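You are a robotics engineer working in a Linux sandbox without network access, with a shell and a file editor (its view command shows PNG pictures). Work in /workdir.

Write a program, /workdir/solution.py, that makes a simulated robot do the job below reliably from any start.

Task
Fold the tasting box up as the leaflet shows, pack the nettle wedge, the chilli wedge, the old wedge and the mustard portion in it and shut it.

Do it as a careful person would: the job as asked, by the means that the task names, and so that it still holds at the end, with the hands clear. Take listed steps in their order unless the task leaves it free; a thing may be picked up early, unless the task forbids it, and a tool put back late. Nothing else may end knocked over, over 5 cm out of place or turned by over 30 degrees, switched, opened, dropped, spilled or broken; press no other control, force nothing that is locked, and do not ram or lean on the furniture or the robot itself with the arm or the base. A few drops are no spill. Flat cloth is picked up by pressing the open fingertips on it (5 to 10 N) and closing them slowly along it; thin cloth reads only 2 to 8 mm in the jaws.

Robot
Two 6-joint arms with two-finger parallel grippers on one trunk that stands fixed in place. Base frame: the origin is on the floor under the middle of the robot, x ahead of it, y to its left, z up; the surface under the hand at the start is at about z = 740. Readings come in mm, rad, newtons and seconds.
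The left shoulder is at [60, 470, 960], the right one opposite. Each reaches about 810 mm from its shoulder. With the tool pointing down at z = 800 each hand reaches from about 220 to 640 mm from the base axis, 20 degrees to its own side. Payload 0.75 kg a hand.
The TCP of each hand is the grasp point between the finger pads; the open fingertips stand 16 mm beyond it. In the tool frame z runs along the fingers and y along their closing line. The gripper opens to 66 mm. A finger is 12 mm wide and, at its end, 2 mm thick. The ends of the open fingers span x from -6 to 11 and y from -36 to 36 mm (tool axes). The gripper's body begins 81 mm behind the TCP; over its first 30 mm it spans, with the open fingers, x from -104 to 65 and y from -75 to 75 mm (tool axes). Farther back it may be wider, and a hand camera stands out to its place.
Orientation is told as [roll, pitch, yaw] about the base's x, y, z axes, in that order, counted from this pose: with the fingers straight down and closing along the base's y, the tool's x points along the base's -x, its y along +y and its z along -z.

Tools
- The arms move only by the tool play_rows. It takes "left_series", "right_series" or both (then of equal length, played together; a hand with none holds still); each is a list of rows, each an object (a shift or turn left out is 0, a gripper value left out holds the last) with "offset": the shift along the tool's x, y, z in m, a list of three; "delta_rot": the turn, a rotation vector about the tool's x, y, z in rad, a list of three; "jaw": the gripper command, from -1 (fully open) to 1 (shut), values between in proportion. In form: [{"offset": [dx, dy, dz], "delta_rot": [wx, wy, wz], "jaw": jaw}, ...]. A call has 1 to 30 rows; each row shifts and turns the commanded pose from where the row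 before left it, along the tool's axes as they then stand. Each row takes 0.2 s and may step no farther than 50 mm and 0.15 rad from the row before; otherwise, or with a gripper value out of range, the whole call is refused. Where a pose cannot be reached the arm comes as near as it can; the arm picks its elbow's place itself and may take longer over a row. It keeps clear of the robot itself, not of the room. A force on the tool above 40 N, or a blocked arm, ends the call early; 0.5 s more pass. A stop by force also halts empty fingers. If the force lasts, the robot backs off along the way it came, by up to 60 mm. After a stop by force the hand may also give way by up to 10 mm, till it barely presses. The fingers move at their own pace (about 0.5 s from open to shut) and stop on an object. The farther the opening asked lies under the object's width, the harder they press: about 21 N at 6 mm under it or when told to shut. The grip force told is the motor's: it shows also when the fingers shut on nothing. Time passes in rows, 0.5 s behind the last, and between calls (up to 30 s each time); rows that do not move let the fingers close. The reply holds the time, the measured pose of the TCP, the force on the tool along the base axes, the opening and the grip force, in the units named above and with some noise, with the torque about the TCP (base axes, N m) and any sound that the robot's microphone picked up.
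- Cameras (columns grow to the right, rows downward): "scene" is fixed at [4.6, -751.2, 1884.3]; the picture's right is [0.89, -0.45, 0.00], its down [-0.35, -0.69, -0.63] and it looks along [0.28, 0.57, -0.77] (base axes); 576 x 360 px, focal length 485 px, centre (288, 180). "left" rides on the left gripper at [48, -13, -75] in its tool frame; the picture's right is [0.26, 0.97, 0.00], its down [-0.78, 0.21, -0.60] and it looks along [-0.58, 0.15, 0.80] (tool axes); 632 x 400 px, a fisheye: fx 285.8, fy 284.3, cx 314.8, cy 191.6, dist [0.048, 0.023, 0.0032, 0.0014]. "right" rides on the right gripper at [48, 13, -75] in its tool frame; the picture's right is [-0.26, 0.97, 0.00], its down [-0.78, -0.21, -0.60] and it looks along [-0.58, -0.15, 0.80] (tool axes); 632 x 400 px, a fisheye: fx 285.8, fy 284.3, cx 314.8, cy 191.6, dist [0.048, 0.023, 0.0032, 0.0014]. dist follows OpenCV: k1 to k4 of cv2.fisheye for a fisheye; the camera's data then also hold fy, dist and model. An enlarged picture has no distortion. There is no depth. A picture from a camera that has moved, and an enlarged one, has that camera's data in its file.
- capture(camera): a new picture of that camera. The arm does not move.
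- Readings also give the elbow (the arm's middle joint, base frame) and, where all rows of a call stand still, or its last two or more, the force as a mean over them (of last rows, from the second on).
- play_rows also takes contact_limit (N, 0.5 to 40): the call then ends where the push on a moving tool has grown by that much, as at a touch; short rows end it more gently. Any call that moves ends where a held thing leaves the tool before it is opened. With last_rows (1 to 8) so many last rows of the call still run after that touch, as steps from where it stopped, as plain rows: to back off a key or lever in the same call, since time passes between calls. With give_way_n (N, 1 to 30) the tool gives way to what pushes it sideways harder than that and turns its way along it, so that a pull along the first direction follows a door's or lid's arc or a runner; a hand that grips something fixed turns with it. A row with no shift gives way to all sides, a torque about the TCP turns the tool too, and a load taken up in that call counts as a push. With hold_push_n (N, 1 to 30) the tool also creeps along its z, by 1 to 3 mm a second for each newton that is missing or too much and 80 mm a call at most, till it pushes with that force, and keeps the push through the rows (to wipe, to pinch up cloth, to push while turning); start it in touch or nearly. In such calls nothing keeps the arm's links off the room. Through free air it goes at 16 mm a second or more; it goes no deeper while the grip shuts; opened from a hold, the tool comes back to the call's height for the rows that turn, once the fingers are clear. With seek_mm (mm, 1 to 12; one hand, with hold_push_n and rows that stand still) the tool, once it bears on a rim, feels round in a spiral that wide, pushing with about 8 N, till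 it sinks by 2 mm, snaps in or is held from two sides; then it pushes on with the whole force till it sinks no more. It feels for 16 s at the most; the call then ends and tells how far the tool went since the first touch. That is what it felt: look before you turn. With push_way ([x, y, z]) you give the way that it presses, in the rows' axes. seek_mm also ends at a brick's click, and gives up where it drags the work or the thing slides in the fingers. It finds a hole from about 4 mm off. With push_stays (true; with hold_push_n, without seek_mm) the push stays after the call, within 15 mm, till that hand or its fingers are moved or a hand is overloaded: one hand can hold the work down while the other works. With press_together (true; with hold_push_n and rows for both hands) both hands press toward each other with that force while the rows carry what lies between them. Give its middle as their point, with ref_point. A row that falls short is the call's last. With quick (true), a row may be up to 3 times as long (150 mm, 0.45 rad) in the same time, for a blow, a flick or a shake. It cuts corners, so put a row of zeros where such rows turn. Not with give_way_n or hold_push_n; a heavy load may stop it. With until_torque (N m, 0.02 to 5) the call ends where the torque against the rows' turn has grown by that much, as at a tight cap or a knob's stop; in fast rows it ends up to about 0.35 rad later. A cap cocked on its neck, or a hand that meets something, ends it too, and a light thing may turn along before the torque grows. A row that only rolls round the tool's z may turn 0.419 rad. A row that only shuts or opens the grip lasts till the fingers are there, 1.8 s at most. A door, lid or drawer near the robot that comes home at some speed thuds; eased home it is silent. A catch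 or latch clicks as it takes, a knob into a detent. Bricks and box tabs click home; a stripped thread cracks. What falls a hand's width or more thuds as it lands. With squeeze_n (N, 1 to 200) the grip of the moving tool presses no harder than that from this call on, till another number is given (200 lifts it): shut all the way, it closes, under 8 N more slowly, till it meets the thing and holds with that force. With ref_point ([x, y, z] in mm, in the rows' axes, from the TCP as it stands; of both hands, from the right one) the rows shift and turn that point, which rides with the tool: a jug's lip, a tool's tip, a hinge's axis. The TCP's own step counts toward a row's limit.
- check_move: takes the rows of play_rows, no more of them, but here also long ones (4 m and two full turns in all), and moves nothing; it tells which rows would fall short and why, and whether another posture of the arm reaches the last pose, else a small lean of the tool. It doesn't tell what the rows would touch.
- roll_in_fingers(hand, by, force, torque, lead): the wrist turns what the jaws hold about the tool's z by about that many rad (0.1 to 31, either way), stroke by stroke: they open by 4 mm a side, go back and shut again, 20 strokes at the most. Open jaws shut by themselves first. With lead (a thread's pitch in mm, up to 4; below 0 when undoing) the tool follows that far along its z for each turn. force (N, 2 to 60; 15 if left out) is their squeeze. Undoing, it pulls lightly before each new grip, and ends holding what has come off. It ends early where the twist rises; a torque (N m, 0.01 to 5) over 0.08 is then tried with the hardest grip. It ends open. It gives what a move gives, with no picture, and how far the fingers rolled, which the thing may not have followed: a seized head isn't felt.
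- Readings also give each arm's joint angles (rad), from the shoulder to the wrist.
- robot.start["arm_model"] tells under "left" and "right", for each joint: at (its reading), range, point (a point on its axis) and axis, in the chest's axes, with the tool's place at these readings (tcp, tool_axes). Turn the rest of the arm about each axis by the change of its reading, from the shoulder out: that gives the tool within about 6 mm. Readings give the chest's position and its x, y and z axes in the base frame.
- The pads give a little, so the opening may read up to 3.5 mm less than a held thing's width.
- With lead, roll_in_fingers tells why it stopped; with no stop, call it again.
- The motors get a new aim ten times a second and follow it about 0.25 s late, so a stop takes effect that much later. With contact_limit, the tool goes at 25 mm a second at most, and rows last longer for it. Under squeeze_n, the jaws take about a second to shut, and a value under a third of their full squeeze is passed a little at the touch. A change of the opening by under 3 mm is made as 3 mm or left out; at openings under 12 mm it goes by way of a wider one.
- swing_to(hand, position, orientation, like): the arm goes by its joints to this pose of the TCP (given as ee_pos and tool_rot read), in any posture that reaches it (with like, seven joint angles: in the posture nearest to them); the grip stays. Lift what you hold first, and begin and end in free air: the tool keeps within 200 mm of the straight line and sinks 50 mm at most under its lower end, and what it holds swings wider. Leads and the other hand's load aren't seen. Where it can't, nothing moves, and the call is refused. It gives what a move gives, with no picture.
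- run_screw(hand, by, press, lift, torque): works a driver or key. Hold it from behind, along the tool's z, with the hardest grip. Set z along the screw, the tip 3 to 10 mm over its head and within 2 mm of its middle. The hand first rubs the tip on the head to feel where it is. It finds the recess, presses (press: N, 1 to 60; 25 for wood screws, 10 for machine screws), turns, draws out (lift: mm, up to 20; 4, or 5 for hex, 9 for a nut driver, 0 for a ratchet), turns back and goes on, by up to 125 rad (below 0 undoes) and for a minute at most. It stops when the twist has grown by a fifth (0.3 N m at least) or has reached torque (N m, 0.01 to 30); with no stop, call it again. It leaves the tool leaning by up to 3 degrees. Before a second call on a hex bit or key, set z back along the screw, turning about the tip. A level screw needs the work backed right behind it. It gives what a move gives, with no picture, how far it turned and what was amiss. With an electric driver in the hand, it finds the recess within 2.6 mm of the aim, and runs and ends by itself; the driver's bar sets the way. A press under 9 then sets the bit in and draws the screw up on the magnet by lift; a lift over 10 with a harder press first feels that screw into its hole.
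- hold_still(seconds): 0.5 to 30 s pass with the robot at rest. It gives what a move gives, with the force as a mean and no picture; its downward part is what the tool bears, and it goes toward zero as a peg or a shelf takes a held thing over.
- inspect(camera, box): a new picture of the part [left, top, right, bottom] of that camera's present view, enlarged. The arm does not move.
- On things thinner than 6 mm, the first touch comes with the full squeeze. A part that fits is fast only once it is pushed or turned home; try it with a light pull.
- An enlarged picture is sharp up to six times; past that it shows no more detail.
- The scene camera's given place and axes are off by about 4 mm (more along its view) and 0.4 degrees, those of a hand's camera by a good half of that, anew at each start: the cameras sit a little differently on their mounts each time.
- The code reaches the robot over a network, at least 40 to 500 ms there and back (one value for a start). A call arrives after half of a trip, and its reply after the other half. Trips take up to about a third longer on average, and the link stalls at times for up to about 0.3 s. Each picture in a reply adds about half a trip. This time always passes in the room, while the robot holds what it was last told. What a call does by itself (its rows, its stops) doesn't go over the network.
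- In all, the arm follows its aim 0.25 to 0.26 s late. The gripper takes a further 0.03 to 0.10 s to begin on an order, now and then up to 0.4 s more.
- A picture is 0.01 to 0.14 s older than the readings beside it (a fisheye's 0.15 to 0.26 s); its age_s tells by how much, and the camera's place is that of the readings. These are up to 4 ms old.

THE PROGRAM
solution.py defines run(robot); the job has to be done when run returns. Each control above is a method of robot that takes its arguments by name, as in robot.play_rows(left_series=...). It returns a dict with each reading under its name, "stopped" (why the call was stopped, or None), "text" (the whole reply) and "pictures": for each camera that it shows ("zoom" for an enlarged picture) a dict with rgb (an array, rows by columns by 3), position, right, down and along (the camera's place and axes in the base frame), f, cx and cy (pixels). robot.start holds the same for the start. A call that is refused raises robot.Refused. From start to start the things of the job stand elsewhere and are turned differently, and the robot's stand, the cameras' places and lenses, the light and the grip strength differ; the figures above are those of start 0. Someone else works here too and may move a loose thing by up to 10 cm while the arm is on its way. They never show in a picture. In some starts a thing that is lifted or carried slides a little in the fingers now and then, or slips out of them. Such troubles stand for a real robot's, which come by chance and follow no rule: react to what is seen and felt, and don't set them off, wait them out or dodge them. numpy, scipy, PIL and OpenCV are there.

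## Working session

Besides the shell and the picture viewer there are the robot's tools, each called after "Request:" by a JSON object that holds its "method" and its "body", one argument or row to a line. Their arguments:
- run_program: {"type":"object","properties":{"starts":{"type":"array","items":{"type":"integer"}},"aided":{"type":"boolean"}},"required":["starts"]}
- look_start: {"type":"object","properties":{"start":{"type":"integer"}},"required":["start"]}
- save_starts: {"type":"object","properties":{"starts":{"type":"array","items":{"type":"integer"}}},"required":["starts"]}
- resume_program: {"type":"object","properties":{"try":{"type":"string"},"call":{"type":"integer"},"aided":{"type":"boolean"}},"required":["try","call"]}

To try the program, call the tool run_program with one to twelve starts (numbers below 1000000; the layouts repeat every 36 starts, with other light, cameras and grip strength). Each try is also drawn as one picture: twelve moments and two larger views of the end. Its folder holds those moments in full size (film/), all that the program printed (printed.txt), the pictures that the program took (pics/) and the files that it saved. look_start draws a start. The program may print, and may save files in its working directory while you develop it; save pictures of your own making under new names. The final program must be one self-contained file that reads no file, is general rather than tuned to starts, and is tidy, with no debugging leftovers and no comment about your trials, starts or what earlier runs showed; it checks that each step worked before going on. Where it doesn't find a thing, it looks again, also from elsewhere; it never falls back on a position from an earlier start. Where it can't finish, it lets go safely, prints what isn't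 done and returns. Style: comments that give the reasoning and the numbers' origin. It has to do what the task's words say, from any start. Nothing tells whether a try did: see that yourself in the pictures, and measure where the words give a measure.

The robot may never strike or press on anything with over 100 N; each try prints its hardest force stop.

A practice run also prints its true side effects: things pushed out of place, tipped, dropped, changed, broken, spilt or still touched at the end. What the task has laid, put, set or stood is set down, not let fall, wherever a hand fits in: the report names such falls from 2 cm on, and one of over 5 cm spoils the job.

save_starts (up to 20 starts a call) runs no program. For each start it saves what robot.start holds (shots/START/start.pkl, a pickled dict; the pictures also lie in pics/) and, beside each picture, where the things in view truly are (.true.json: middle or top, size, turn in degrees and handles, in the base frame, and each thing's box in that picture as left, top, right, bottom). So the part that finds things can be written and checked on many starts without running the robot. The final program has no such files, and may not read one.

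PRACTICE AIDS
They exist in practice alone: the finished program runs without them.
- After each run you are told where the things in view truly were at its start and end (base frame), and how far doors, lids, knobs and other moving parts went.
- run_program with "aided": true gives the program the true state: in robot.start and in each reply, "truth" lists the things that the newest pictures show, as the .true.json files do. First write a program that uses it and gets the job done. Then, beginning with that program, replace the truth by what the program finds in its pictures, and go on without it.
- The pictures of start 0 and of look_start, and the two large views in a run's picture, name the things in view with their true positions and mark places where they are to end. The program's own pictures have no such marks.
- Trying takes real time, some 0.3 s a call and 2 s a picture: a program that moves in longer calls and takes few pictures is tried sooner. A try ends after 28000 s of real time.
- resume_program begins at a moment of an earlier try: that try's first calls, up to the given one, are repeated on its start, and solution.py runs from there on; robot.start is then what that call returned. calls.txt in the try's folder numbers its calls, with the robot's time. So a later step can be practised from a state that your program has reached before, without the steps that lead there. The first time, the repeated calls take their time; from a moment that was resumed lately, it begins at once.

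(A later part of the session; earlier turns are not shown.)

```bash
cd /workdir; cat dev/exp/e54h.py; cat dev/src/90_dev.py; diff dev/old/src_102/60_fold.py dev/src/60_fold.py
```

```text
Rig.watch = False
def variant(self, name, at, top=30, first=0, step=3, sq=13, gap_=10.5, wait=2, press=24, low=-2, sq0=5, tilt=0, P=3, slow=False, dwell=0):
    hand = OTHER[self.holder[0]]
    rig, arm, F, length = self.rig, self.rig.arms[hand], self.crease(name, at), PANELS[name].length
    out, wide = F[:3, 0], min(length + gap_, 65)
    tight = length - 12
    toward = self.own_side(hand) if abs(out[0]) > 0.5 else U
    key = {v: k for k, v in TRUE.items()}[name]
    def outer(x, z, lean=-4):
        return finger_at(F, (x, 0, z), astride(F, lean, tilt, toward, 1), wide, 1)
    def note(tag):
        a, b = self.finger(hand, F, -1), self.finger(hand, F, 1); t = rig.robot.truth[key]
        print(f"  {tag} t{rig.time:.1f} w{arm.width} in({a[0]:.1f},{a[2]:.1f}) out({b[0]:.1f},{b[2]:.1f}) g{rig.robot.last[hand + '_grasp_force']:.0f} F{F[:3, :3].T @ felt(arm)} ang {t['now']}{'' if t['n'] == rig.robot.n else '?'} lost {b[2] - z0 - length * np.sin(rad(t['now'])):.2f}")
    above = outer(length - 15, 80, 0)
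    rig.travel(hand, above, jaw=wide)
    rig.go(hand, outer(length + 5, 25), outer(length + 5, 6), step=20)
    rig.settle(hand, 0.8)
    feel = -4 * UP - 5 * out
    self.work((outer(length + 5, 1), wide, NONE), (outer(length + 4, 0), wide, -4 * UP), *[(outer(length, 0), wide, feel)] * 3)
    edge, _, z0 = self.finger(hand, F)
    note('edge')
    def inner(lean):
        return finger_at(F, (edge - wide, 0, CARD), astride(F, lean, tilt, toward, 1), wide, -1)
    self.work((outer(edge, 0, -3), wide, feel), *[(inner(low), wide, feel - 4 * UP)] * 2); note('both')
    self.work(*[(inner(low), tight, feel - 4 * UP)] * 6, squeeze_n=sq0); note('sq5')
    push = -press * UP - P * out
    self.work((inner(min(first, -0.5)), tight, -12 * UP - 4 * out), (inner(first), tight, push)); note('press')
    leans = [lean for lean in range(step, top + 1, step) if arm.solve(inner(lean + 1), arm.aim) is not None]
    if slow:
        for lean in [first] + leans:
            self.work((inner(lean), tight, push), step=8, squeeze_n=sq); note(f'lean{lean}')
            if arm.width < tight + 4: break
    elif dwell:
        self.work(*[(inner(lean), tight, push) for lean in [first] * wait + leans[:3]], step=8, squeeze_n=sq)
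        rig.note(rig.robot.hold_still(seconds=dwell)); note('dwelt')
        self.work(*[(inner(lean), tight, push) for lean in leans[3:]], step=8); note(f'top{leans[-1]}')
    else:
        self.work(*[(inner(lean), tight, push) for lean in [first] * wait + leans], step=8, squeeze_n=sq); note(f'top{leans[-1]}')
    for _ in range(0):
        if arm.width < tight + 4: break
        self.work((inner(leans[-1]), tight, push)); note('hold')
    self.work((inner(leans[-1] * 0.7), tight, push), (inner(leans[-1] * 0.4), tight, -12 * UP), step=8)
    T, wide = arm.tool(), min(arm.width + 8, 66)
    self.work(*[(T, wide, -12 * UP)] * 3, (T, wide, NONE), (pose(UP * 30) @ T, wide, NONE), step=15, squeeze_n=200)
    rig.go(hand, above)
    t = rig.robot.truth[key]; print('  rest', t['now'])
    return t['now']
def trials(robot, ck, variants, name="far wing"):
    job, _ = restore(robot, ck); box = job.box
    for k in variants:
        print(k)
        box.hold("left", (0, -195), jaw=56, press=26)
        rest = variant(box, name, -280, **k)
        box.release(); box.see(**{name: (-3, 110)})
        if box.angle(name) > 11: break


# ======================= DEV ONLY =======================
import pickle, json, os
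np.set_printoptions(precision=1, suppress=True, linewidth=220)
class Tap:
    def __init__(s, robot): s._r = robot; s.n = 0; s.last = robot.start; s.start = robot.start; s.Refused = robot.Refused; s.truth = {}; s.log = []; s.verbose = False
    def __getattr__(s, name):
        f = getattr(s._r, name)
        def call(**k):
            s.n += 1
            r = f(**k)
            if 'left_ee_pos' in r: s.last = r
            for t in r.get('truth') or []: s.truth[t['name'].replace('tasting box ', '')] = dict(t, n=s.n)
            snd = [l for l in r['text'].split('\n') if 'sound' in l.lower() or 'heard' in l.lower() or 'click' in l.lower()]
            if snd or r['stopped']: print('   call', s.n, name, snd, r['stopped'])
            if 'out of reach' in r['text']: print('   call', s.n, [l for l in r['text'].split('\n') if 'truth' not in l and 'joint' not in l][:12], {a: b for a, b in k.items()} if s.verbose else '')
            return r
        return call
def checkpoint(obj, name, **extra):
    rig = getattr(obj, 'rig', obj); tap = rig.robot; rig.robot = None
    import sys, types; m = types.ModuleType(__name__); m.__dict__.update(globals()); sys.modules[__name__] = m
    pk = getattr(obj, 'packer', None); keep = pk and pk.views
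    if pk: pk.views = []
    pickle.dump((obj, tap.n, extra), open(f'ck_{name}.pkl', 'wb')); rig.robot = tap
    if pk: pk.views = keep
    print(f'CHECKPOINT {name} call {tap.n}')
def restore(robot, path):
    class U(pickle.Unpickler):
        def find_class(s, m, n): return globals()[n] if n in globals() and 'numpy' not in m else super().find_class(m, n)
    obj, n, extra = U(open(path, 'rb')).load(); rig = getattr(obj, 'rig', obj); rig.robot = Tap(robot); rig.robot.n = n; rig.mute = False; rig.adrift = getattr(rig, 'adrift', set()); rig.usual = getattr(rig, 'usual', dict.fromkeys(('left', 'right', 'scene'), (vec(0.05, 0), np.log(120))))
    for a in rig.arms.values():
        if not hasattr(a, 'strain'): a.strain = np.zeros(6)
        if not hasattr(a, 'bias'): a.bias = np.zeros(6)
        if not hasattr(a, 'push'): a.push = np.zeros(3)
    return obj, extra
SHORT = {'right side': 'nS', 'left side': 'fS', 'right front ear': 'nFE', 'left front ear': 'fFE', 'right back ear': 'nBE', 'left back ear': 'fBE', 'front wall': 'FW', 'wall top': 'WT', 'inner wall': 'IW', 'back wall': 'BW', 'lid': 'LID', 'right lid wing': 'nW', 'left lid wing': 'fW', 'lid flap': 'FL'}
def tr(rig):
    t = rig.robot.truth; b = t.get('tasting box')
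    return (f"box {b['centre']} {(b['yaw'])%360-180:.0f} t{b['tilt']} " if b else '') + ' '.join(f"{v}={t[k]['now']:.0f}" + ('' if t[k]['n'] == rig.robot.n else '?') for k, v in SHORT.items() if k in t and abs(t[k]['now']) > 0.5)
def snap(rig, name, B, lo=(-170, -200, 0), hi=(170, 230, 130)):
    pts = apply(B, [(a, b, c) for a in (lo[0], hi[0]) for b in (lo[1], hi[1]) for c in (lo[2], hi[2])])
    v = rig.overview(pts); im = np.clip(v.rgb[..., ::-1], 0, 255).astype('u1').copy()
    cv2.putText(im, name, (4, 16), 0, 0.55, (0, 255, 255), 1); cv2.imwrite(f'snap_{rig.robot.n:04d}.png', im)
    return v
def st(rig, hand, B, tag=''):
    a = rig.arms[hand]; Bi = inverse(B)
    print(tag, hand[0], 'aim', apply(Bi, apply(a.tool(a.aim), TIP)), 'tip', apply(Bi, a.tip()), 'w', a.width, 'F', B[:3, :3].T @ a.force, tr(rig))
TRUE = {'right side': 'near side', 'left side': 'far side', 'right front ear': 'near front ear', 'left front ear': 'far front ear', 'right back ear': 'near back ear', 'left back ear': 'far back ear', 'front wall': 'front', 'wall top': 'top', 'inner wall': 'inner', 'back wall': 'back', 'lid': 'lid', 'right lid wing': 'near wing', 'left lid wing': 'far wing', 'lid flap': 'flap'}
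def true_angles(rig):
    t = rig.robot.truth; return {v: t[k]['now'] for k, v in TRUE.items() if k in t}
def hand_boxes(jaw):
    b = [('rail', (-22, -75, -98), (22, 75, -73)), ('mount', (-118, -25, -138), (-25, 25, -95)), ('cam', (20, -30, -97), (65, 30, -70)), ('wrist', (-35, -40, -230), (35, 40, -98))]
    for s in (1, -1):
        for z0, z1 in ((8, 16), (-2, 8), (-15, -2), (-30, -15), (-45, -30), (-73, -45)):
            f = min(1, (16 - (0.6 * z0 + 0.4 * z1)) / 73); y = sorted((s * jaw / 2, s * (jaw / 2 + 2 + 25 * f)))
            b.append(('finger' if z1 > -40 else 'fbase', (-4 - 26 * f, y[0], z0), (10 + 20 * f, y[1], z1)))
    return [n for n, _, _ in b], np.array([l for _, l, _ in b], float), np.array([h for _, _, h in b], float)
_G = np.array([(a, b, c) for a in np.linspace(0, 1, 5) for b in np.linspace(0, 1, 5) for c in np.linspace(0, 1, 5) if sum(x in (0, 1) for x in (a, b, c)) >= 2])
def hand_points(jaw):
    n, lo, hi = hand_boxes(jaw); return np.repeat(n, len(_G)), (lo[:, None] + (hi - lo)[:, None] * _G).reshape(-1, 3)
def to_hand(T, jaw, P):
    n, lo, hi = hand_boxes(jaw); Q = apply(inverse(T), P)[:, None]; d = np.maximum(lo - Q, Q - hi)
    return n, np.linalg.norm(np.maximum(d, 0), axis=2) + np.minimum(d.max(2), 0)
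def panel_points(B, angles):
    M = folded(angles); names, P = [], []
    for k, p in PANELS.items():
        c = p.corners + UP * 1.4
        if abs((M[k][2, 2]) - 1) < 1e-3 and abs(M[k][2, 3]) < 1: continue
        e = np.vstack([np.linspace(a, b, int(np.linalg.norm(b - a) / 6) + 2) for a, b in zip(c, np.roll(c, -1, 0))])
        e = np.vstack([e] + [c.mean(0) + (e[::2] - c.mean(0)) * f for f in (0.75, 0.5, 0.25)])
        P.append(apply(B @ M[k], e)); names += [k] * len(e)
    return np.array(names), (np.vstack(P) if P else np.zeros((0, 3)))
def clearances(rig, state, B=None, angles=None):
    """state: hand -> (q, jaw, push)"""
    out = {}; T = {h: rig.arms[h].tool(state[h][0]) for h in HANDS}
    def put_(k, d): out[k] = min(out.get(k, 999), d)
    for h, o in (HANDS, HANDS[::-1]):
        n, P = hand_points(state[h][1]); P = apply(T[h], P)
        m, d = to_hand(T[o], state[o][1], P); i, j = np.unravel_index(d.argmin(), d.shape); put_(f'{h[0]}.{n[i]}-{o[0]}.{m[j]}', d.min())
        body = n != 'finger'; i = P[body, 2].argmin(); put_(f'{h[0]}.{n[body][i]}-table', P[body, 2].min() - TABLE)
        a = rig.arms[h]; C = apply(a.nominal(state[h][0] + sum(a.loads(state[h][0], state[h][2]))), hand_points(state[h][1])[1])
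        put_(f'{h[0]}-platform', np.maximum(C[:, 0] - 180, C[:, 2] - 840).min())
        d = (590 + 0.577 * (P[:, 2] - TABLE) - P[:, 0]) * 0.866 + 999 * (np.abs(P[:, 1]) > 340); put_(f'{h[0]}.{n[d.argmin()]}-leaflet', d.min())
        q = state[h][0]; m = deg(np.minimum(q - Q_MIN, Q_MAX - q)); put_(f'{h[0]}-q{m.argmin() + 1}', m.min()); put_(f'{h[0]}-singular', abs(deg(q[4])))
        put_(f'{h[0]}-reach', 606 - np.linalg.norm(a.links(state[h][0])[1] - a.shoulder))
        if angles:
            pn, PP = panel_points(B, angles)
            if len(PP):
                m, d = to_hand(T[h], state[h][1], PP); d = d[:, [k != 'finger' for k in m]]; m = [k for k in m if k != 'finger']
                i, j = np.unravel_index(d.argmin(), d.shape); put_(f'{h[0]}.{m[j]}-{pn[i]}', d.min())
    return out
WORST = {}
_play = Rig.play
def _checked(self, tracks, **options):
    if getattr(self, 'watch', True) and isinstance(self.robot, Tap):
        worst = {}; st_ = {h: (a.aim, a.width if a.jaw is None else a.jaw, a.push) for h, a in self.arms.items()}
        B = truthB(self) if 'tasting box' in self.robot.truth else None; ang = true_angles(self) if B is not None else None
        if B is None: B, ang = getattr(self, 'devB', None), getattr(self, 'devang', None)
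        for i in range(max(len(t) for t in tracks.values())):
            for h, t in tracks.items():
                s = t[min(i, len(t) - 1)]; st_[h] = (s[0], st_[h][1] if s[1] is None else s[1], s[2] if len(s) > 2 and s[2] is not None else np.zeros(3))
            for k, d in clearances(self, st_, B, ang).items(): worst[k] = min(worst.get(k, 999), d)
        for k, d in worst.items(): WORST[k] = min(WORST.get(k, 999), d)
        bad = {k: round(d) for k, d in worst.items() if d < (3 if 'finger' in k else 4 if '-q' in k or 'sing' in k else 10)}
        if bad and not getattr(self, 'mute', False) and bad != getattr(self, 'lastbad', None): print('   !! call', self.robot.n + 1, bad)
        self.lastbad = bad
    return _play(self, tracks, **options)
Rig.play = _checked
def shot(rig, hand, name=''):
    im = rig.robot.capture(camera=hand)['pictures'][hand]['rgb'][..., ::-1].copy()
    cv2.putText(im, name, (4, 16), 0, 0.55, (0, 255, 255), 1); cv2.imwrite(f'snap_{rig.robot.n:04d}.png', im)
import traceback, sys
def guarded(f):
    def g(robot):
        try: f(robot)
        except Exception as e: print('EXC', repr(e), [(x.name, x.lineno) for x in traceback.extract_tb(sys.exc_info()[2])][1:])
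    return g
def quiet(f):
    """prints go to log.txt, so that the tool's reply stays short"""
    def g(robot):
        out = sys.stdout; sys.stdout = open('log.txt', 'w', buffering=1)
        try: guarded(f)(robot)
        finally: sys.stdout = out
        print(open('log.txt').read()[-200:].split('\n', 1)[-1])
    return g
log = print
def short(k): return {v: SHORT[t] for t, v in TRUE.items()}.get(k, k)
def dev_seen(f, views, shape, ranges):
    rig = f.rig; t = true_angles(rig); n = rig.robot.n
    print(f'SEE {n} {shape.values([])} n{shape.support}', ' '.join(f"{short(k)}={a:.0f}" + (f"({t[k]:.0f})" if k in t else '') for k, a in shape.angles.items() if k not in f.fixed), tr(rig)[:32] if t else '')
    pickle.dump(dict(views=[(v.lens, v.T, cv2.imencode('.png', np.clip(v.raw, 0, 255).astype('u1'))[1]) for v in views], before=(f.shape.place, f.shape.angles), after=(shape.place, shape.angles), ranges=ranges, fixed=list(f.fixed), truth=t), open(f'see_{n:04d}.pkl', 'wb'))
def dev_note(f, hand, F, tag):
    rig = f.rig; a, b = f.finger(hand, F, -1), f.finger(hand, F, 1); t = rig.robot.truth
    ch = ' '.join(f"{v}={t[k]['now']:.0f}" for k, v in SHORT.items() if k in t and t[k]['n'] == rig.robot.n and abs(t[k]['now'] - f.angle(TRUE[k])) > 2.5 and (not getattr(f, 'only', None) or v in f.only))
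    print(f"  {tag}: in({a[0]:.1f},{a[2]:.1f}) out({b[0]:.1f},{b[2]:.1f}) g{rig.robot.last.get(hand + '_grasp_force', 0):.0f} F{F[:3, :3].T @ felt(rig.arms[hand])} {ch}" + (f" TILT{t['tasting box']['tilt']}" if t.get('tasting box', {}).get('tilt', 0) > 1 else ''))
def felt(a):
    J = np.stack([a.loads(a.q, d)[1] for d in np.eye(3)], 1)
    w = STIFFNESS / STIFFNESS.max()
    return np.linalg.lstsq(J * w[:, None] ** 0.5, (a.aim + a.strain - a.q) * w ** 0.5, rcond=None)[0]
_vinit = View.__init__
def _vi(self, picture, T, mount=None, usual=None): _vinit(self, picture, T, mount, usual); self.raw = picture['rgb']
View.__init__ = _vi
def truthB(rig):
    b = rig.robot.truth['tasting box']; return flat(b['centre'][0], b['centre'][1], rad(b['yaw'] - 180))
def dev_item(rig, name, hand):
    t = rig.robot.truth.get(name)
    if not t: return ''
    return f"tip {rig.arms[hand].tip()} true {t['centre']} y{t['yaw']} t{t['tilt']}" + ('' if t['n'] == rig.robot.n else '?')
def dev_lid(box, tag):
    rig = box.rig; F = box.shape.frame; b = rig.robot.truth.get('tasting box', {'centre': [], 'tilt': ''})
    print(' ', tag, 'L', box.finger('left', F)[1:], rig.arms['left'].force[1:], 'R', *[box.finger('right', F @ crease(NONE, V), k)[::2] for k in (1, -1)], rig.arms['right'].force[1:], 'box', b['centre'][:2], b['tilt'],
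          ' '.join(f"{SHORT[k]}={t['now']:.0f}" + ('' if t['n'] == rig.robot.n else '?') for k, t in rig.robot.truth.items() if k in ('lid', 'back wall', 'lid flap')))
_aread = Arm.read
def _ar(self, reply): _aread(self, reply); self.force = np.array(reply[self.name + "_wrist_force"])
Arm.read = _ar
121c121
<     def start_fold(self, name, at, top=30):
---
>     def start_fold(self, name, at):
153c153,154
<         push = -24 * UP - 3 * out
---
>         # A harder squeeze would make the inner finger slide, so the arm adds its own push to the edge.
>         push = -24 * UP - 9 * out
155,157c156,161
<         # The edge creeps along the pad all the while, so the rest is done in one go.
<         leans = [lean for lean in range(3, top + 1, 3) if arm.solve(inner(lean + 1), arm.aim) is not None]
<         self.work(*[(inner(lean), tight, push) for lean in [0, 0] + leans], step=8, squeeze_n=13)
---
>         # The crease yields from 15 degrees on, and that is where the edge is likeliest to slip off.
>         # Held there for a while it takes a set, and an edge that is off the table is easier to take.
>         self.work(*[(inner(lean), tight, push) for lean in (0, 0, 3, 6, 9)], step=8, squeeze_n=12)
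>         rig.note(rig.robot.hold_still(seconds=4))
>         leans = [lean for lean in range(9, 31, 3) if arm.solve(inner(lean + 1), arm.aim) is not None]
>         self.work(*[(inner(lean), tight, push) for lean in leans], step=8)
```

```bash
cd /workdir; for d in runs/08[0-9]_* runs/09[0-9]_* runs/10[0-9]_*; do [ -f $d/log.txt ] && n=$(grep -c "edge:" $d/log.txt) && [ $n -gt 0 ] && echo -n "$(basename $d): " && grep -E "^  top [0-9]+: in" $d/log.txt | grep -v "^  top [0-9]:\|top 16:\|top 24: in([-0-9.]*,[5-6][0-9]" | sed -E 's/.* g([0-9]+) .*/\1/' | tr '\n' ' ' && echo; done
```

```text
081_start57: 0 0 
081_start69: 0 7 8 
082_start37: 0 7 6 10 6 8 13 
082_start38: 8 8 0 10 10 
082_start39: 0 14 10 0 14 9 9 
082_start40: 0 0 
082_start57: 0 0 12 7 0 0 0 9 9 
082_start69: 0 8 10 
086_start41: 0 8 11 12 10 8 
086_start43: 0 12 11 0 8 9 8 
086_start44: 0 13 8 0 10 9 7 
086_start45: 0 6 0 8 
086_start46: 0 0 13 0 0 13 6 13 
086_start47: 0 12 7 0 8 9 9 
086_start48: 0 7 12 
086_start49: 0 11 0 12 11 8 8 
086_start50: 0 0 7 
086_start51: 0 8 7 8 8 
086_start52: 0 13 8 0 8 0 7 14 
087_start42: 0 8 8 0 8 9 
087_start47: 0 6 7 12 8 7 
087_start48: 0 13 8 
087_start53: 0 0 0 10 8 
087_start54: 0 10 0 8 8 
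087_start55: 0 0 13 9 0 0 0 10 14 11 
087_start56: 0 8 10 
087_start58: 0 8 
087_start59: 0 0 6 0 0 0 7 9 8 
087_start60: 0 13 9 0 12 9 9 
087_start61: 0 13 9 12 11 8 8 
087_start62: 0 8 0 10 11 
092_start48: 0 9 0 11 8 8 13 
092_start56: 0 10 8 0 12 7 11 
092_start58: 0 8 0 0 9 8 8 
092_start63: 0 11 0 7 0 7 8 9 
092_start64: 0 0 13 8 0 8 0 13 13 
092_start65: 0 8 8 9 9 
092_start66: 0 0 13 0 13 0 7 11 
092_start67: 0 8 9 13 9 8 
092_start68: 0 13 7 0 13 9 10 
092_start69: 0 8 9 0 8 10 
092_start70: 0 0 0 9 0 12 12 0 0 6 6 
092_start71: 0 0 0 8 0 8 8 
094_start53: 0 7 8 0 8 8 
094_start63: 0 6 8 11 8 7 10 
094_start64: 0 6 6 0 0 11 6 7 
094_start67: 0 8 12 8 8 
094_start68: 0 13 0 12 8 13 
094_start72: 0 0 10 0 0 8 8 7 
094_start73: 0 7 7 0 8 0 7 10 
094_start74: 0 14 10 0 14 10 10 
094_start75: 0 6 8 0 9 7 13 
094_start76: 0 0 9 10 
094_start78: 0 9 6 0 13 10 11 
109_start20: 0 9 8 8 9 
109_start64: 0 9 9 9 9 
109_start72: 0 8 8 10 9 
109_start73: 9 8 9 9 9 
109_start78: 9 10 0 10 8 
109_start91: 0 10 9 10 10 
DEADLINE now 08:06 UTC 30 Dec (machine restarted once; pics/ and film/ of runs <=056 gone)
Run 056: colour thresholds fail on starts 8, 14 (need adaptive). Straddle FAILS on 13 and 10 (fragile) -> try direct lift w/ holder and N~14. ck: 056_start13 call 74 ck_drag, 056_start10 call 82 ck_drag. dev/alltruth.pkl = truth of all 36 layouts.
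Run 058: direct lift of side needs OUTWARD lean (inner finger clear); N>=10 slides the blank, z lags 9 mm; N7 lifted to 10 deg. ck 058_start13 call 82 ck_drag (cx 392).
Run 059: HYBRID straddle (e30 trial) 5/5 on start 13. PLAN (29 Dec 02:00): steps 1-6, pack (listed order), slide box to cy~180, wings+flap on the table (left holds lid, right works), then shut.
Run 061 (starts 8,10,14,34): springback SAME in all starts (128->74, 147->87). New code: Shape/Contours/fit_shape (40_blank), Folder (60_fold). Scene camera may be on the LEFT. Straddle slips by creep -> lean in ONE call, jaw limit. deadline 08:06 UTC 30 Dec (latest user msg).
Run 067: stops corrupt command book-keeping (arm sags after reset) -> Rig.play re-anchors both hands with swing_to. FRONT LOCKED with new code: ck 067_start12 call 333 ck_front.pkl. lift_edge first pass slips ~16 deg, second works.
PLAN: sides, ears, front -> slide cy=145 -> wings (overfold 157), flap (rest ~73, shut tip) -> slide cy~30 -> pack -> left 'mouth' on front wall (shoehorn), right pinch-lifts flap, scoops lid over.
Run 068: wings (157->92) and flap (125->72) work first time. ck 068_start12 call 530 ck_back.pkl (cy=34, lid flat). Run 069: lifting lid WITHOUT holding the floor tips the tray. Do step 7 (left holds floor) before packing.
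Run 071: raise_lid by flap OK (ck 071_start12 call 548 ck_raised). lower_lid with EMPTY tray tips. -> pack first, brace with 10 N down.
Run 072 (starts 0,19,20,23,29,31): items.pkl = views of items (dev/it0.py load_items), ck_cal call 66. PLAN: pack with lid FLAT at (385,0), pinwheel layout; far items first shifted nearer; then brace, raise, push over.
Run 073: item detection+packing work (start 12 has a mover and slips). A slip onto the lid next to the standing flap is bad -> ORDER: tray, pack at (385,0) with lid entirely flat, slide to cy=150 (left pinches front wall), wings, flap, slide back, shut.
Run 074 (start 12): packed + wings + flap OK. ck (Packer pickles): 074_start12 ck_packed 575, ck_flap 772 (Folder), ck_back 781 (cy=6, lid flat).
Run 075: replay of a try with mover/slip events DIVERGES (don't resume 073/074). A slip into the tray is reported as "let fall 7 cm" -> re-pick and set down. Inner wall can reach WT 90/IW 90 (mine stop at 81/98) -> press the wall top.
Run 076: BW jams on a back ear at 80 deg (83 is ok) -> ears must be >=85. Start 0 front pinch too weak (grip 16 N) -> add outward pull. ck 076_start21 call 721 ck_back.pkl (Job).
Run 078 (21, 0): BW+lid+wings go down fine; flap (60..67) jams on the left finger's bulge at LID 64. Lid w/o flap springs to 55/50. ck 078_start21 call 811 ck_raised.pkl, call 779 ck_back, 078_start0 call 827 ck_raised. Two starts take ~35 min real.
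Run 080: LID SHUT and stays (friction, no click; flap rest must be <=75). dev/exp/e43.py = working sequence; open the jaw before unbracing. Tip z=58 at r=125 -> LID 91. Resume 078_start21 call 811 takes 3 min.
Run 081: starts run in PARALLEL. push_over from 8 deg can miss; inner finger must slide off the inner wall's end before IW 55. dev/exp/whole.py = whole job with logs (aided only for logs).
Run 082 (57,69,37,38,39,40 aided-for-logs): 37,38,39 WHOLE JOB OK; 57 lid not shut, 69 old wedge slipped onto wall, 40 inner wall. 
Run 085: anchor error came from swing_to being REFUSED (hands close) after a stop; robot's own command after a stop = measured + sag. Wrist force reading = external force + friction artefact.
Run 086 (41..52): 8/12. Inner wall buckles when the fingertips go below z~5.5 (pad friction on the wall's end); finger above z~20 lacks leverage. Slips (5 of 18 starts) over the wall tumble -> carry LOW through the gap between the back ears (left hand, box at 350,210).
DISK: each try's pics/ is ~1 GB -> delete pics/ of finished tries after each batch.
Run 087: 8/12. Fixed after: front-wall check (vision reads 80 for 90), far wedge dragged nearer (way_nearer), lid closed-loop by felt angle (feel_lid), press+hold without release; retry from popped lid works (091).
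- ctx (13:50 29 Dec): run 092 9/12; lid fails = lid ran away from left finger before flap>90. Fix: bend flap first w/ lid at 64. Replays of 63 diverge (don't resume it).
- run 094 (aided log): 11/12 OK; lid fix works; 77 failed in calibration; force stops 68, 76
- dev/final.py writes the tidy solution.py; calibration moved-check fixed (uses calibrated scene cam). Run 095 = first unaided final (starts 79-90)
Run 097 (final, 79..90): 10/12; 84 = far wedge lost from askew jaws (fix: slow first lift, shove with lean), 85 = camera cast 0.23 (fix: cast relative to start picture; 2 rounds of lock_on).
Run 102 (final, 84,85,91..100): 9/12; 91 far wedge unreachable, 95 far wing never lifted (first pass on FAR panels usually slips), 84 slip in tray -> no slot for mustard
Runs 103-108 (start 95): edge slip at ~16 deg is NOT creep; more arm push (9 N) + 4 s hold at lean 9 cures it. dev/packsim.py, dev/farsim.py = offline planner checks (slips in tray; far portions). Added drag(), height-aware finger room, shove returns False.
```

```bash
cd /workdir; for r in 104 105 106 107 108; do echo "== $r"; grep -vE "^SEE|^ *$" runs/${r}_start95/log.txt | cut -c1-130 | head -48; done
```

```text
== 104
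{}
  edge t158.2 w56.4 in(-10.1,4.1) out(46.2,0.1) g1 F[-5.8 -0.6 -3.6] ang 0.0 lost 0.00
  both t159.4 w55.9 in(-10.7,3.0) out(45.1,0.9) g0 F[-4.2  0.2 -8.5] ang 0.8 lost 0.17
  sq5 t166.1 w55.5 in(-10.7,3.1) out(44.8,1.1) g6 F[-4.   0.4 -8.8] ang 0.9 lost 0.23
  press t168.0 w55.5 in(-10.3,2.9) out(45.2,2.5) g6 F[ -2.6   0.  -24.2] ang 2.8 lost 0.11
  top30 t171.1 w33.8 in(-10.7,3.6) out(18.8,19.9) g0 F[  6.9   4.2 -28. ] ang 0.1 lost 19.72
  rest 0.2
{'top': 9}
  edge t213.7 w56.6 in(-11.0,4.0) out(45.5,0.2) g2 F[-4.8  0.  -4.1] ang 0.2 lost -0.16
  both t215.0 w56.6 in(-11.0,2.9) out(45.6,1.1) g1 F[-4.8  0.  -8.2] ang 1.4 lost -0.13
  sq5 t221.7 w56.4 in(-11.1,2.9) out(45.3,1.4) g6 F[-4.5  0.3 -8.5] ang 1.6 lost -0.05
  press t223.5 w56.4 in(-10.8,2.8) out(45.6,2.7) g6 F[ -2.9   0.1 -24. ] ang 3.5 lost -0.23
  top9 t225.3 w55.7 in(-11.2,3.3) out(43.8,12.0) g12 F[ -1.7   0.8 -25.3] ang 14.8 lost 0.21
  hold t226.2 w55.7 in(-11.2,3.3) out(43.8,12.1) g11 F[ -1.6   0.9 -25.4] ang 15.0 lost 0.20
  hold t227.1 w55.7 in(-11.3,3.3) out(43.7,12.1) g11 F[ -1.5   0.9 -25.5] ang 15.1 lost 0.12
  hold t227.9 w55.7 in(-11.3,3.3) out(43.7,12.1) g11 F[ -1.5   0.9 -25.5] ang 15.1 lost 0.12
  hold t228.8 w55.7 in(-11.3,3.3) out(43.7,12.1) g11 F[ -1.5   0.9 -25.5] ang 15.1 lost 0.12
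  hold t229.7 w55.7 in(-11.3,3.3) out(43.7,12.2) g12 F[ -1.4   1.  -25.6] ang 15.1 lost 0.26
  rest 3.0
== 105
{'P': 10, 'slow': True, 'step': 2}
  edge t159.4 w56.4 in(-10.2,3.8) out(46.0,-0.3) g2 F[-5.8 -0.7 -3.3] ang 0.1 lost -0.08
  both t160.7 w56.0 in(-11.0,3.0) out(45.0,1.0) g0 F[-4.4 -0.  -8.4] ang 0.8 lost 0.68
  sq5 t167.4 w55.9 in(-11.0,3.0) out(44.9,1.2) g6 F[-4.3  0.1 -8.5] ang 1.1 lost 0.65
  press t169.3 w55.7 in(-10.6,2.7) out(45.1,2.3) g6 F[ -9.8  -0.2 -23.9] ang 2.6 lost 0.48
  lean0 t170.7 w55.7 in(-10.6,2.7) out(45.1,2.3) g12 F[ -9.8  -0.2 -23.9] ang 2.6 lost 0.48
  lean2 t171.5 w55.5 in(-11.0,3.1) out(44.5,5.0) g13 F[ -8.8   0.5 -25. ] ang 5.7 lost 0.72
  lean4 t172.4 w55.5 in(-10.9,3.0) out(44.5,6.9) g12 F[ -8.9   0.4 -24.8] ang 8.3 lost 0.61
  lean6 t173.3 w55.3 in(-10.9,3.0) out(44.1,8.6) g12 F[ -8.9   0.4 -24.8] ang 10.6 lost 0.56
  lean8 t174.2 w55.1 in(-10.7,3.3) out(43.9,10.9) g12 F[ -8.9   0.4 -25. ] ang 13.2 lost 0.81
  lean10 t175.0 w54.9 in(-10.7,3.1) out(43.4,12.5) g11 F[ -8.9   0.3 -24.8] ang 15.7 lost 0.51
  lean12 t176.4 w54.7 in(-11.0,3.3) out(42.5,14.9) g13 F[ -8.1   0.8 -25.6] ang 18.7 lost 0.63
  lean14 t177.3 w54.5 in(-10.9,3.3) out(42.0,16.5) g13 F[ -8.2   0.7 -25.5] ang 20.6 lost 0.77
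  lean16 t178.1 w54.3 in(-10.9,3.4) out(41.3,18.3) g11 F[ -7.8   1.1 -25.8] ang 23.1 lost 0.75
  lean18 t179.0 w54.1 in(-10.9,3.6) out(40.5,20.4) g12 F[ -7.5   1.2 -26.2] ang 25.8 lost 0.95
  lean20 t180.6 w49.8 in(-7.0,3.8) out(39.6,21.3) g11 F[-10.1  -0.1 -24. ] ang 27.2 lost 0.82
  lean22 t181.5 w44.5 in(-4.1,3.9) out(37.2,20.7) g10 F[-10.5   0.2 -23.2] ang 25.7 lost 1.24
  lean24 t182.3 w42.2 in(-3.5,3.7) out(35.1,20.7) g13 F[ -9.8   1.  -23.4] ang 26.1 lost 1.03
  lean26 t183.2 w42.2 in(-3.6,4.0) out(34.4,22.4) g13 F[ -9.6   1.2 -23.6] ang 28.1 lost 1.32
  lean28 t184.1 w32.9 in(-6.2,3.8) out(23.0,18.9) g0 F[ -3.5   3.5 -26.2] ang 9.7 lost 11.55
  rest 9.7
== 106
{'sq': 18, 'slow': True, 'step': 2}
  edge t159.4 w56.4 in(-11.0,4.1) out(45.3,0.1) g1 F[-5.5 -0.9 -3.6] ang 0.0 lost 0.00
  both t160.7 w56.4 in(-11.4,2.9) out(44.9,0.9) g1 F[-5.5 -0.9 -7.5] ang 0.9 lost 0.02
  sq5 t167.4 w56.2 in(-11.5,2.9) out(44.7,1.2) g7 F[-5.2 -0.7 -7.8] ang 1.3 lost 0.02
  press t169.3 w56.2 in(-11.0,2.9) out(45.2,2.6) g6 F[ -3.8  -1.  -23.3] ang 3.1 lost 0.02
  lean0 t170.4 w56.0 in(-11.0,2.8) out(45.0,2.5) g17 F[ -3.8  -1.  -23.2] ang 3.1 lost -0.08
  lean2 t171.2 w55.9 in(-11.1,3.0) out(44.8,4.9) g16 F[ -3.4  -0.7 -23.6] ang 5.9 lost 0.07
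  lean4 t172.1 w55.9 in(-11.2,3.1) out(44.5,7.0) g17 F[ -3.1  -0.5 -24. ] ang 8.5 lost 0.16
  lean6 t173.4 w50.0 in(-6.2,3.2) out(43.5,9.0) g10 F[ -4.9  -1.3 -22.7] ang 11.0 lost 0.22
  lean8 t174.4 w41.6 in(0.1,3.5) out(41.2,9.7) g18 F[ -6.6  -1.7 -21.3] ang 10.9 lost 1.02
  lean10 t175.3 w41.6 in(0.0,3.5) out(40.9,10.9) g17 F[ -7.1  -2.  -20.7] ang 12.5 lost 0.94
  lean12 t176.2 w31.7 in(0.5,3.2) out(31.5,9.8) g0 F[ -3.6  -0.4 -22.1] ang 0.0 lost 9.63
  rest 0.1
== 107
{'sq': 16, 'P': 7}
  edge t158.2 w56.8 in(-11.9,4.5) out(44.7,0.3) g2 F[-3.8  0.6 -5.1] ang 0.0 lost 0.00
  both t159.5 w56.8 in(-11.8,2.8) out(45.0,1.0) g2 F[-5.  -0.1 -8. ] ang 1.1 lost -0.19
  sq5 t166.1 w56.6 in(-11.9,2.9) out(44.7,1.4) g6 F[-4.6  0.1 -8.4] ang 1.7 lost -0.24
  press t168.0 w56.4 in(-11.5,2.9) out(44.9,3.1) g6 F[ -6.7   0.2 -24.3] ang 3.6 lost -0.07
  top30 t171.1 w31.2 in(-11.2,3.5) out(16.0,18.7) g0 F[  2.7   4.1 -27.6] ang 5.9 lost 13.77
  rest 5.9
== 108
{'P': 9, 'sq': 12, 'dwell': 4}
  edge t160.3 w56.6 in(-11.3,4.4) out(45.1,0.2) g2 F[-4.2  0.5 -4.8] ang 0.1 lost -0.08
  both t161.6 w56.6 in(-11.6,2.9) out(45.0,0.9) g1 F[-4.6  0.3 -8.3] ang 0.8 lost 0.01
  sq5 t168.2 w56.4 in(-11.6,3.0) out(44.8,1.0) g6 F[-4.3  0.4 -8.6] ang 1.0 lost 0.02
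  press t170.1 w56.2 in(-11.5,2.8) out(44.7,2.4) g6 F[ -8.5   0.3 -24.3] ang 2.8 lost -0.08
  dwelt t177.0 w55.7 in(-11.8,3.3) out(43.2,12.2) g11 F[ -7.1   1.2 -25.8] ang 15.2 lost 0.13
  top30 t179.0 w50.9 in(-10.0,4.1) out(34.0,29.6) g8 F[ -6.6   1.3 -25.9] ang 40.5 lost -0.14
  rest 13.8
```

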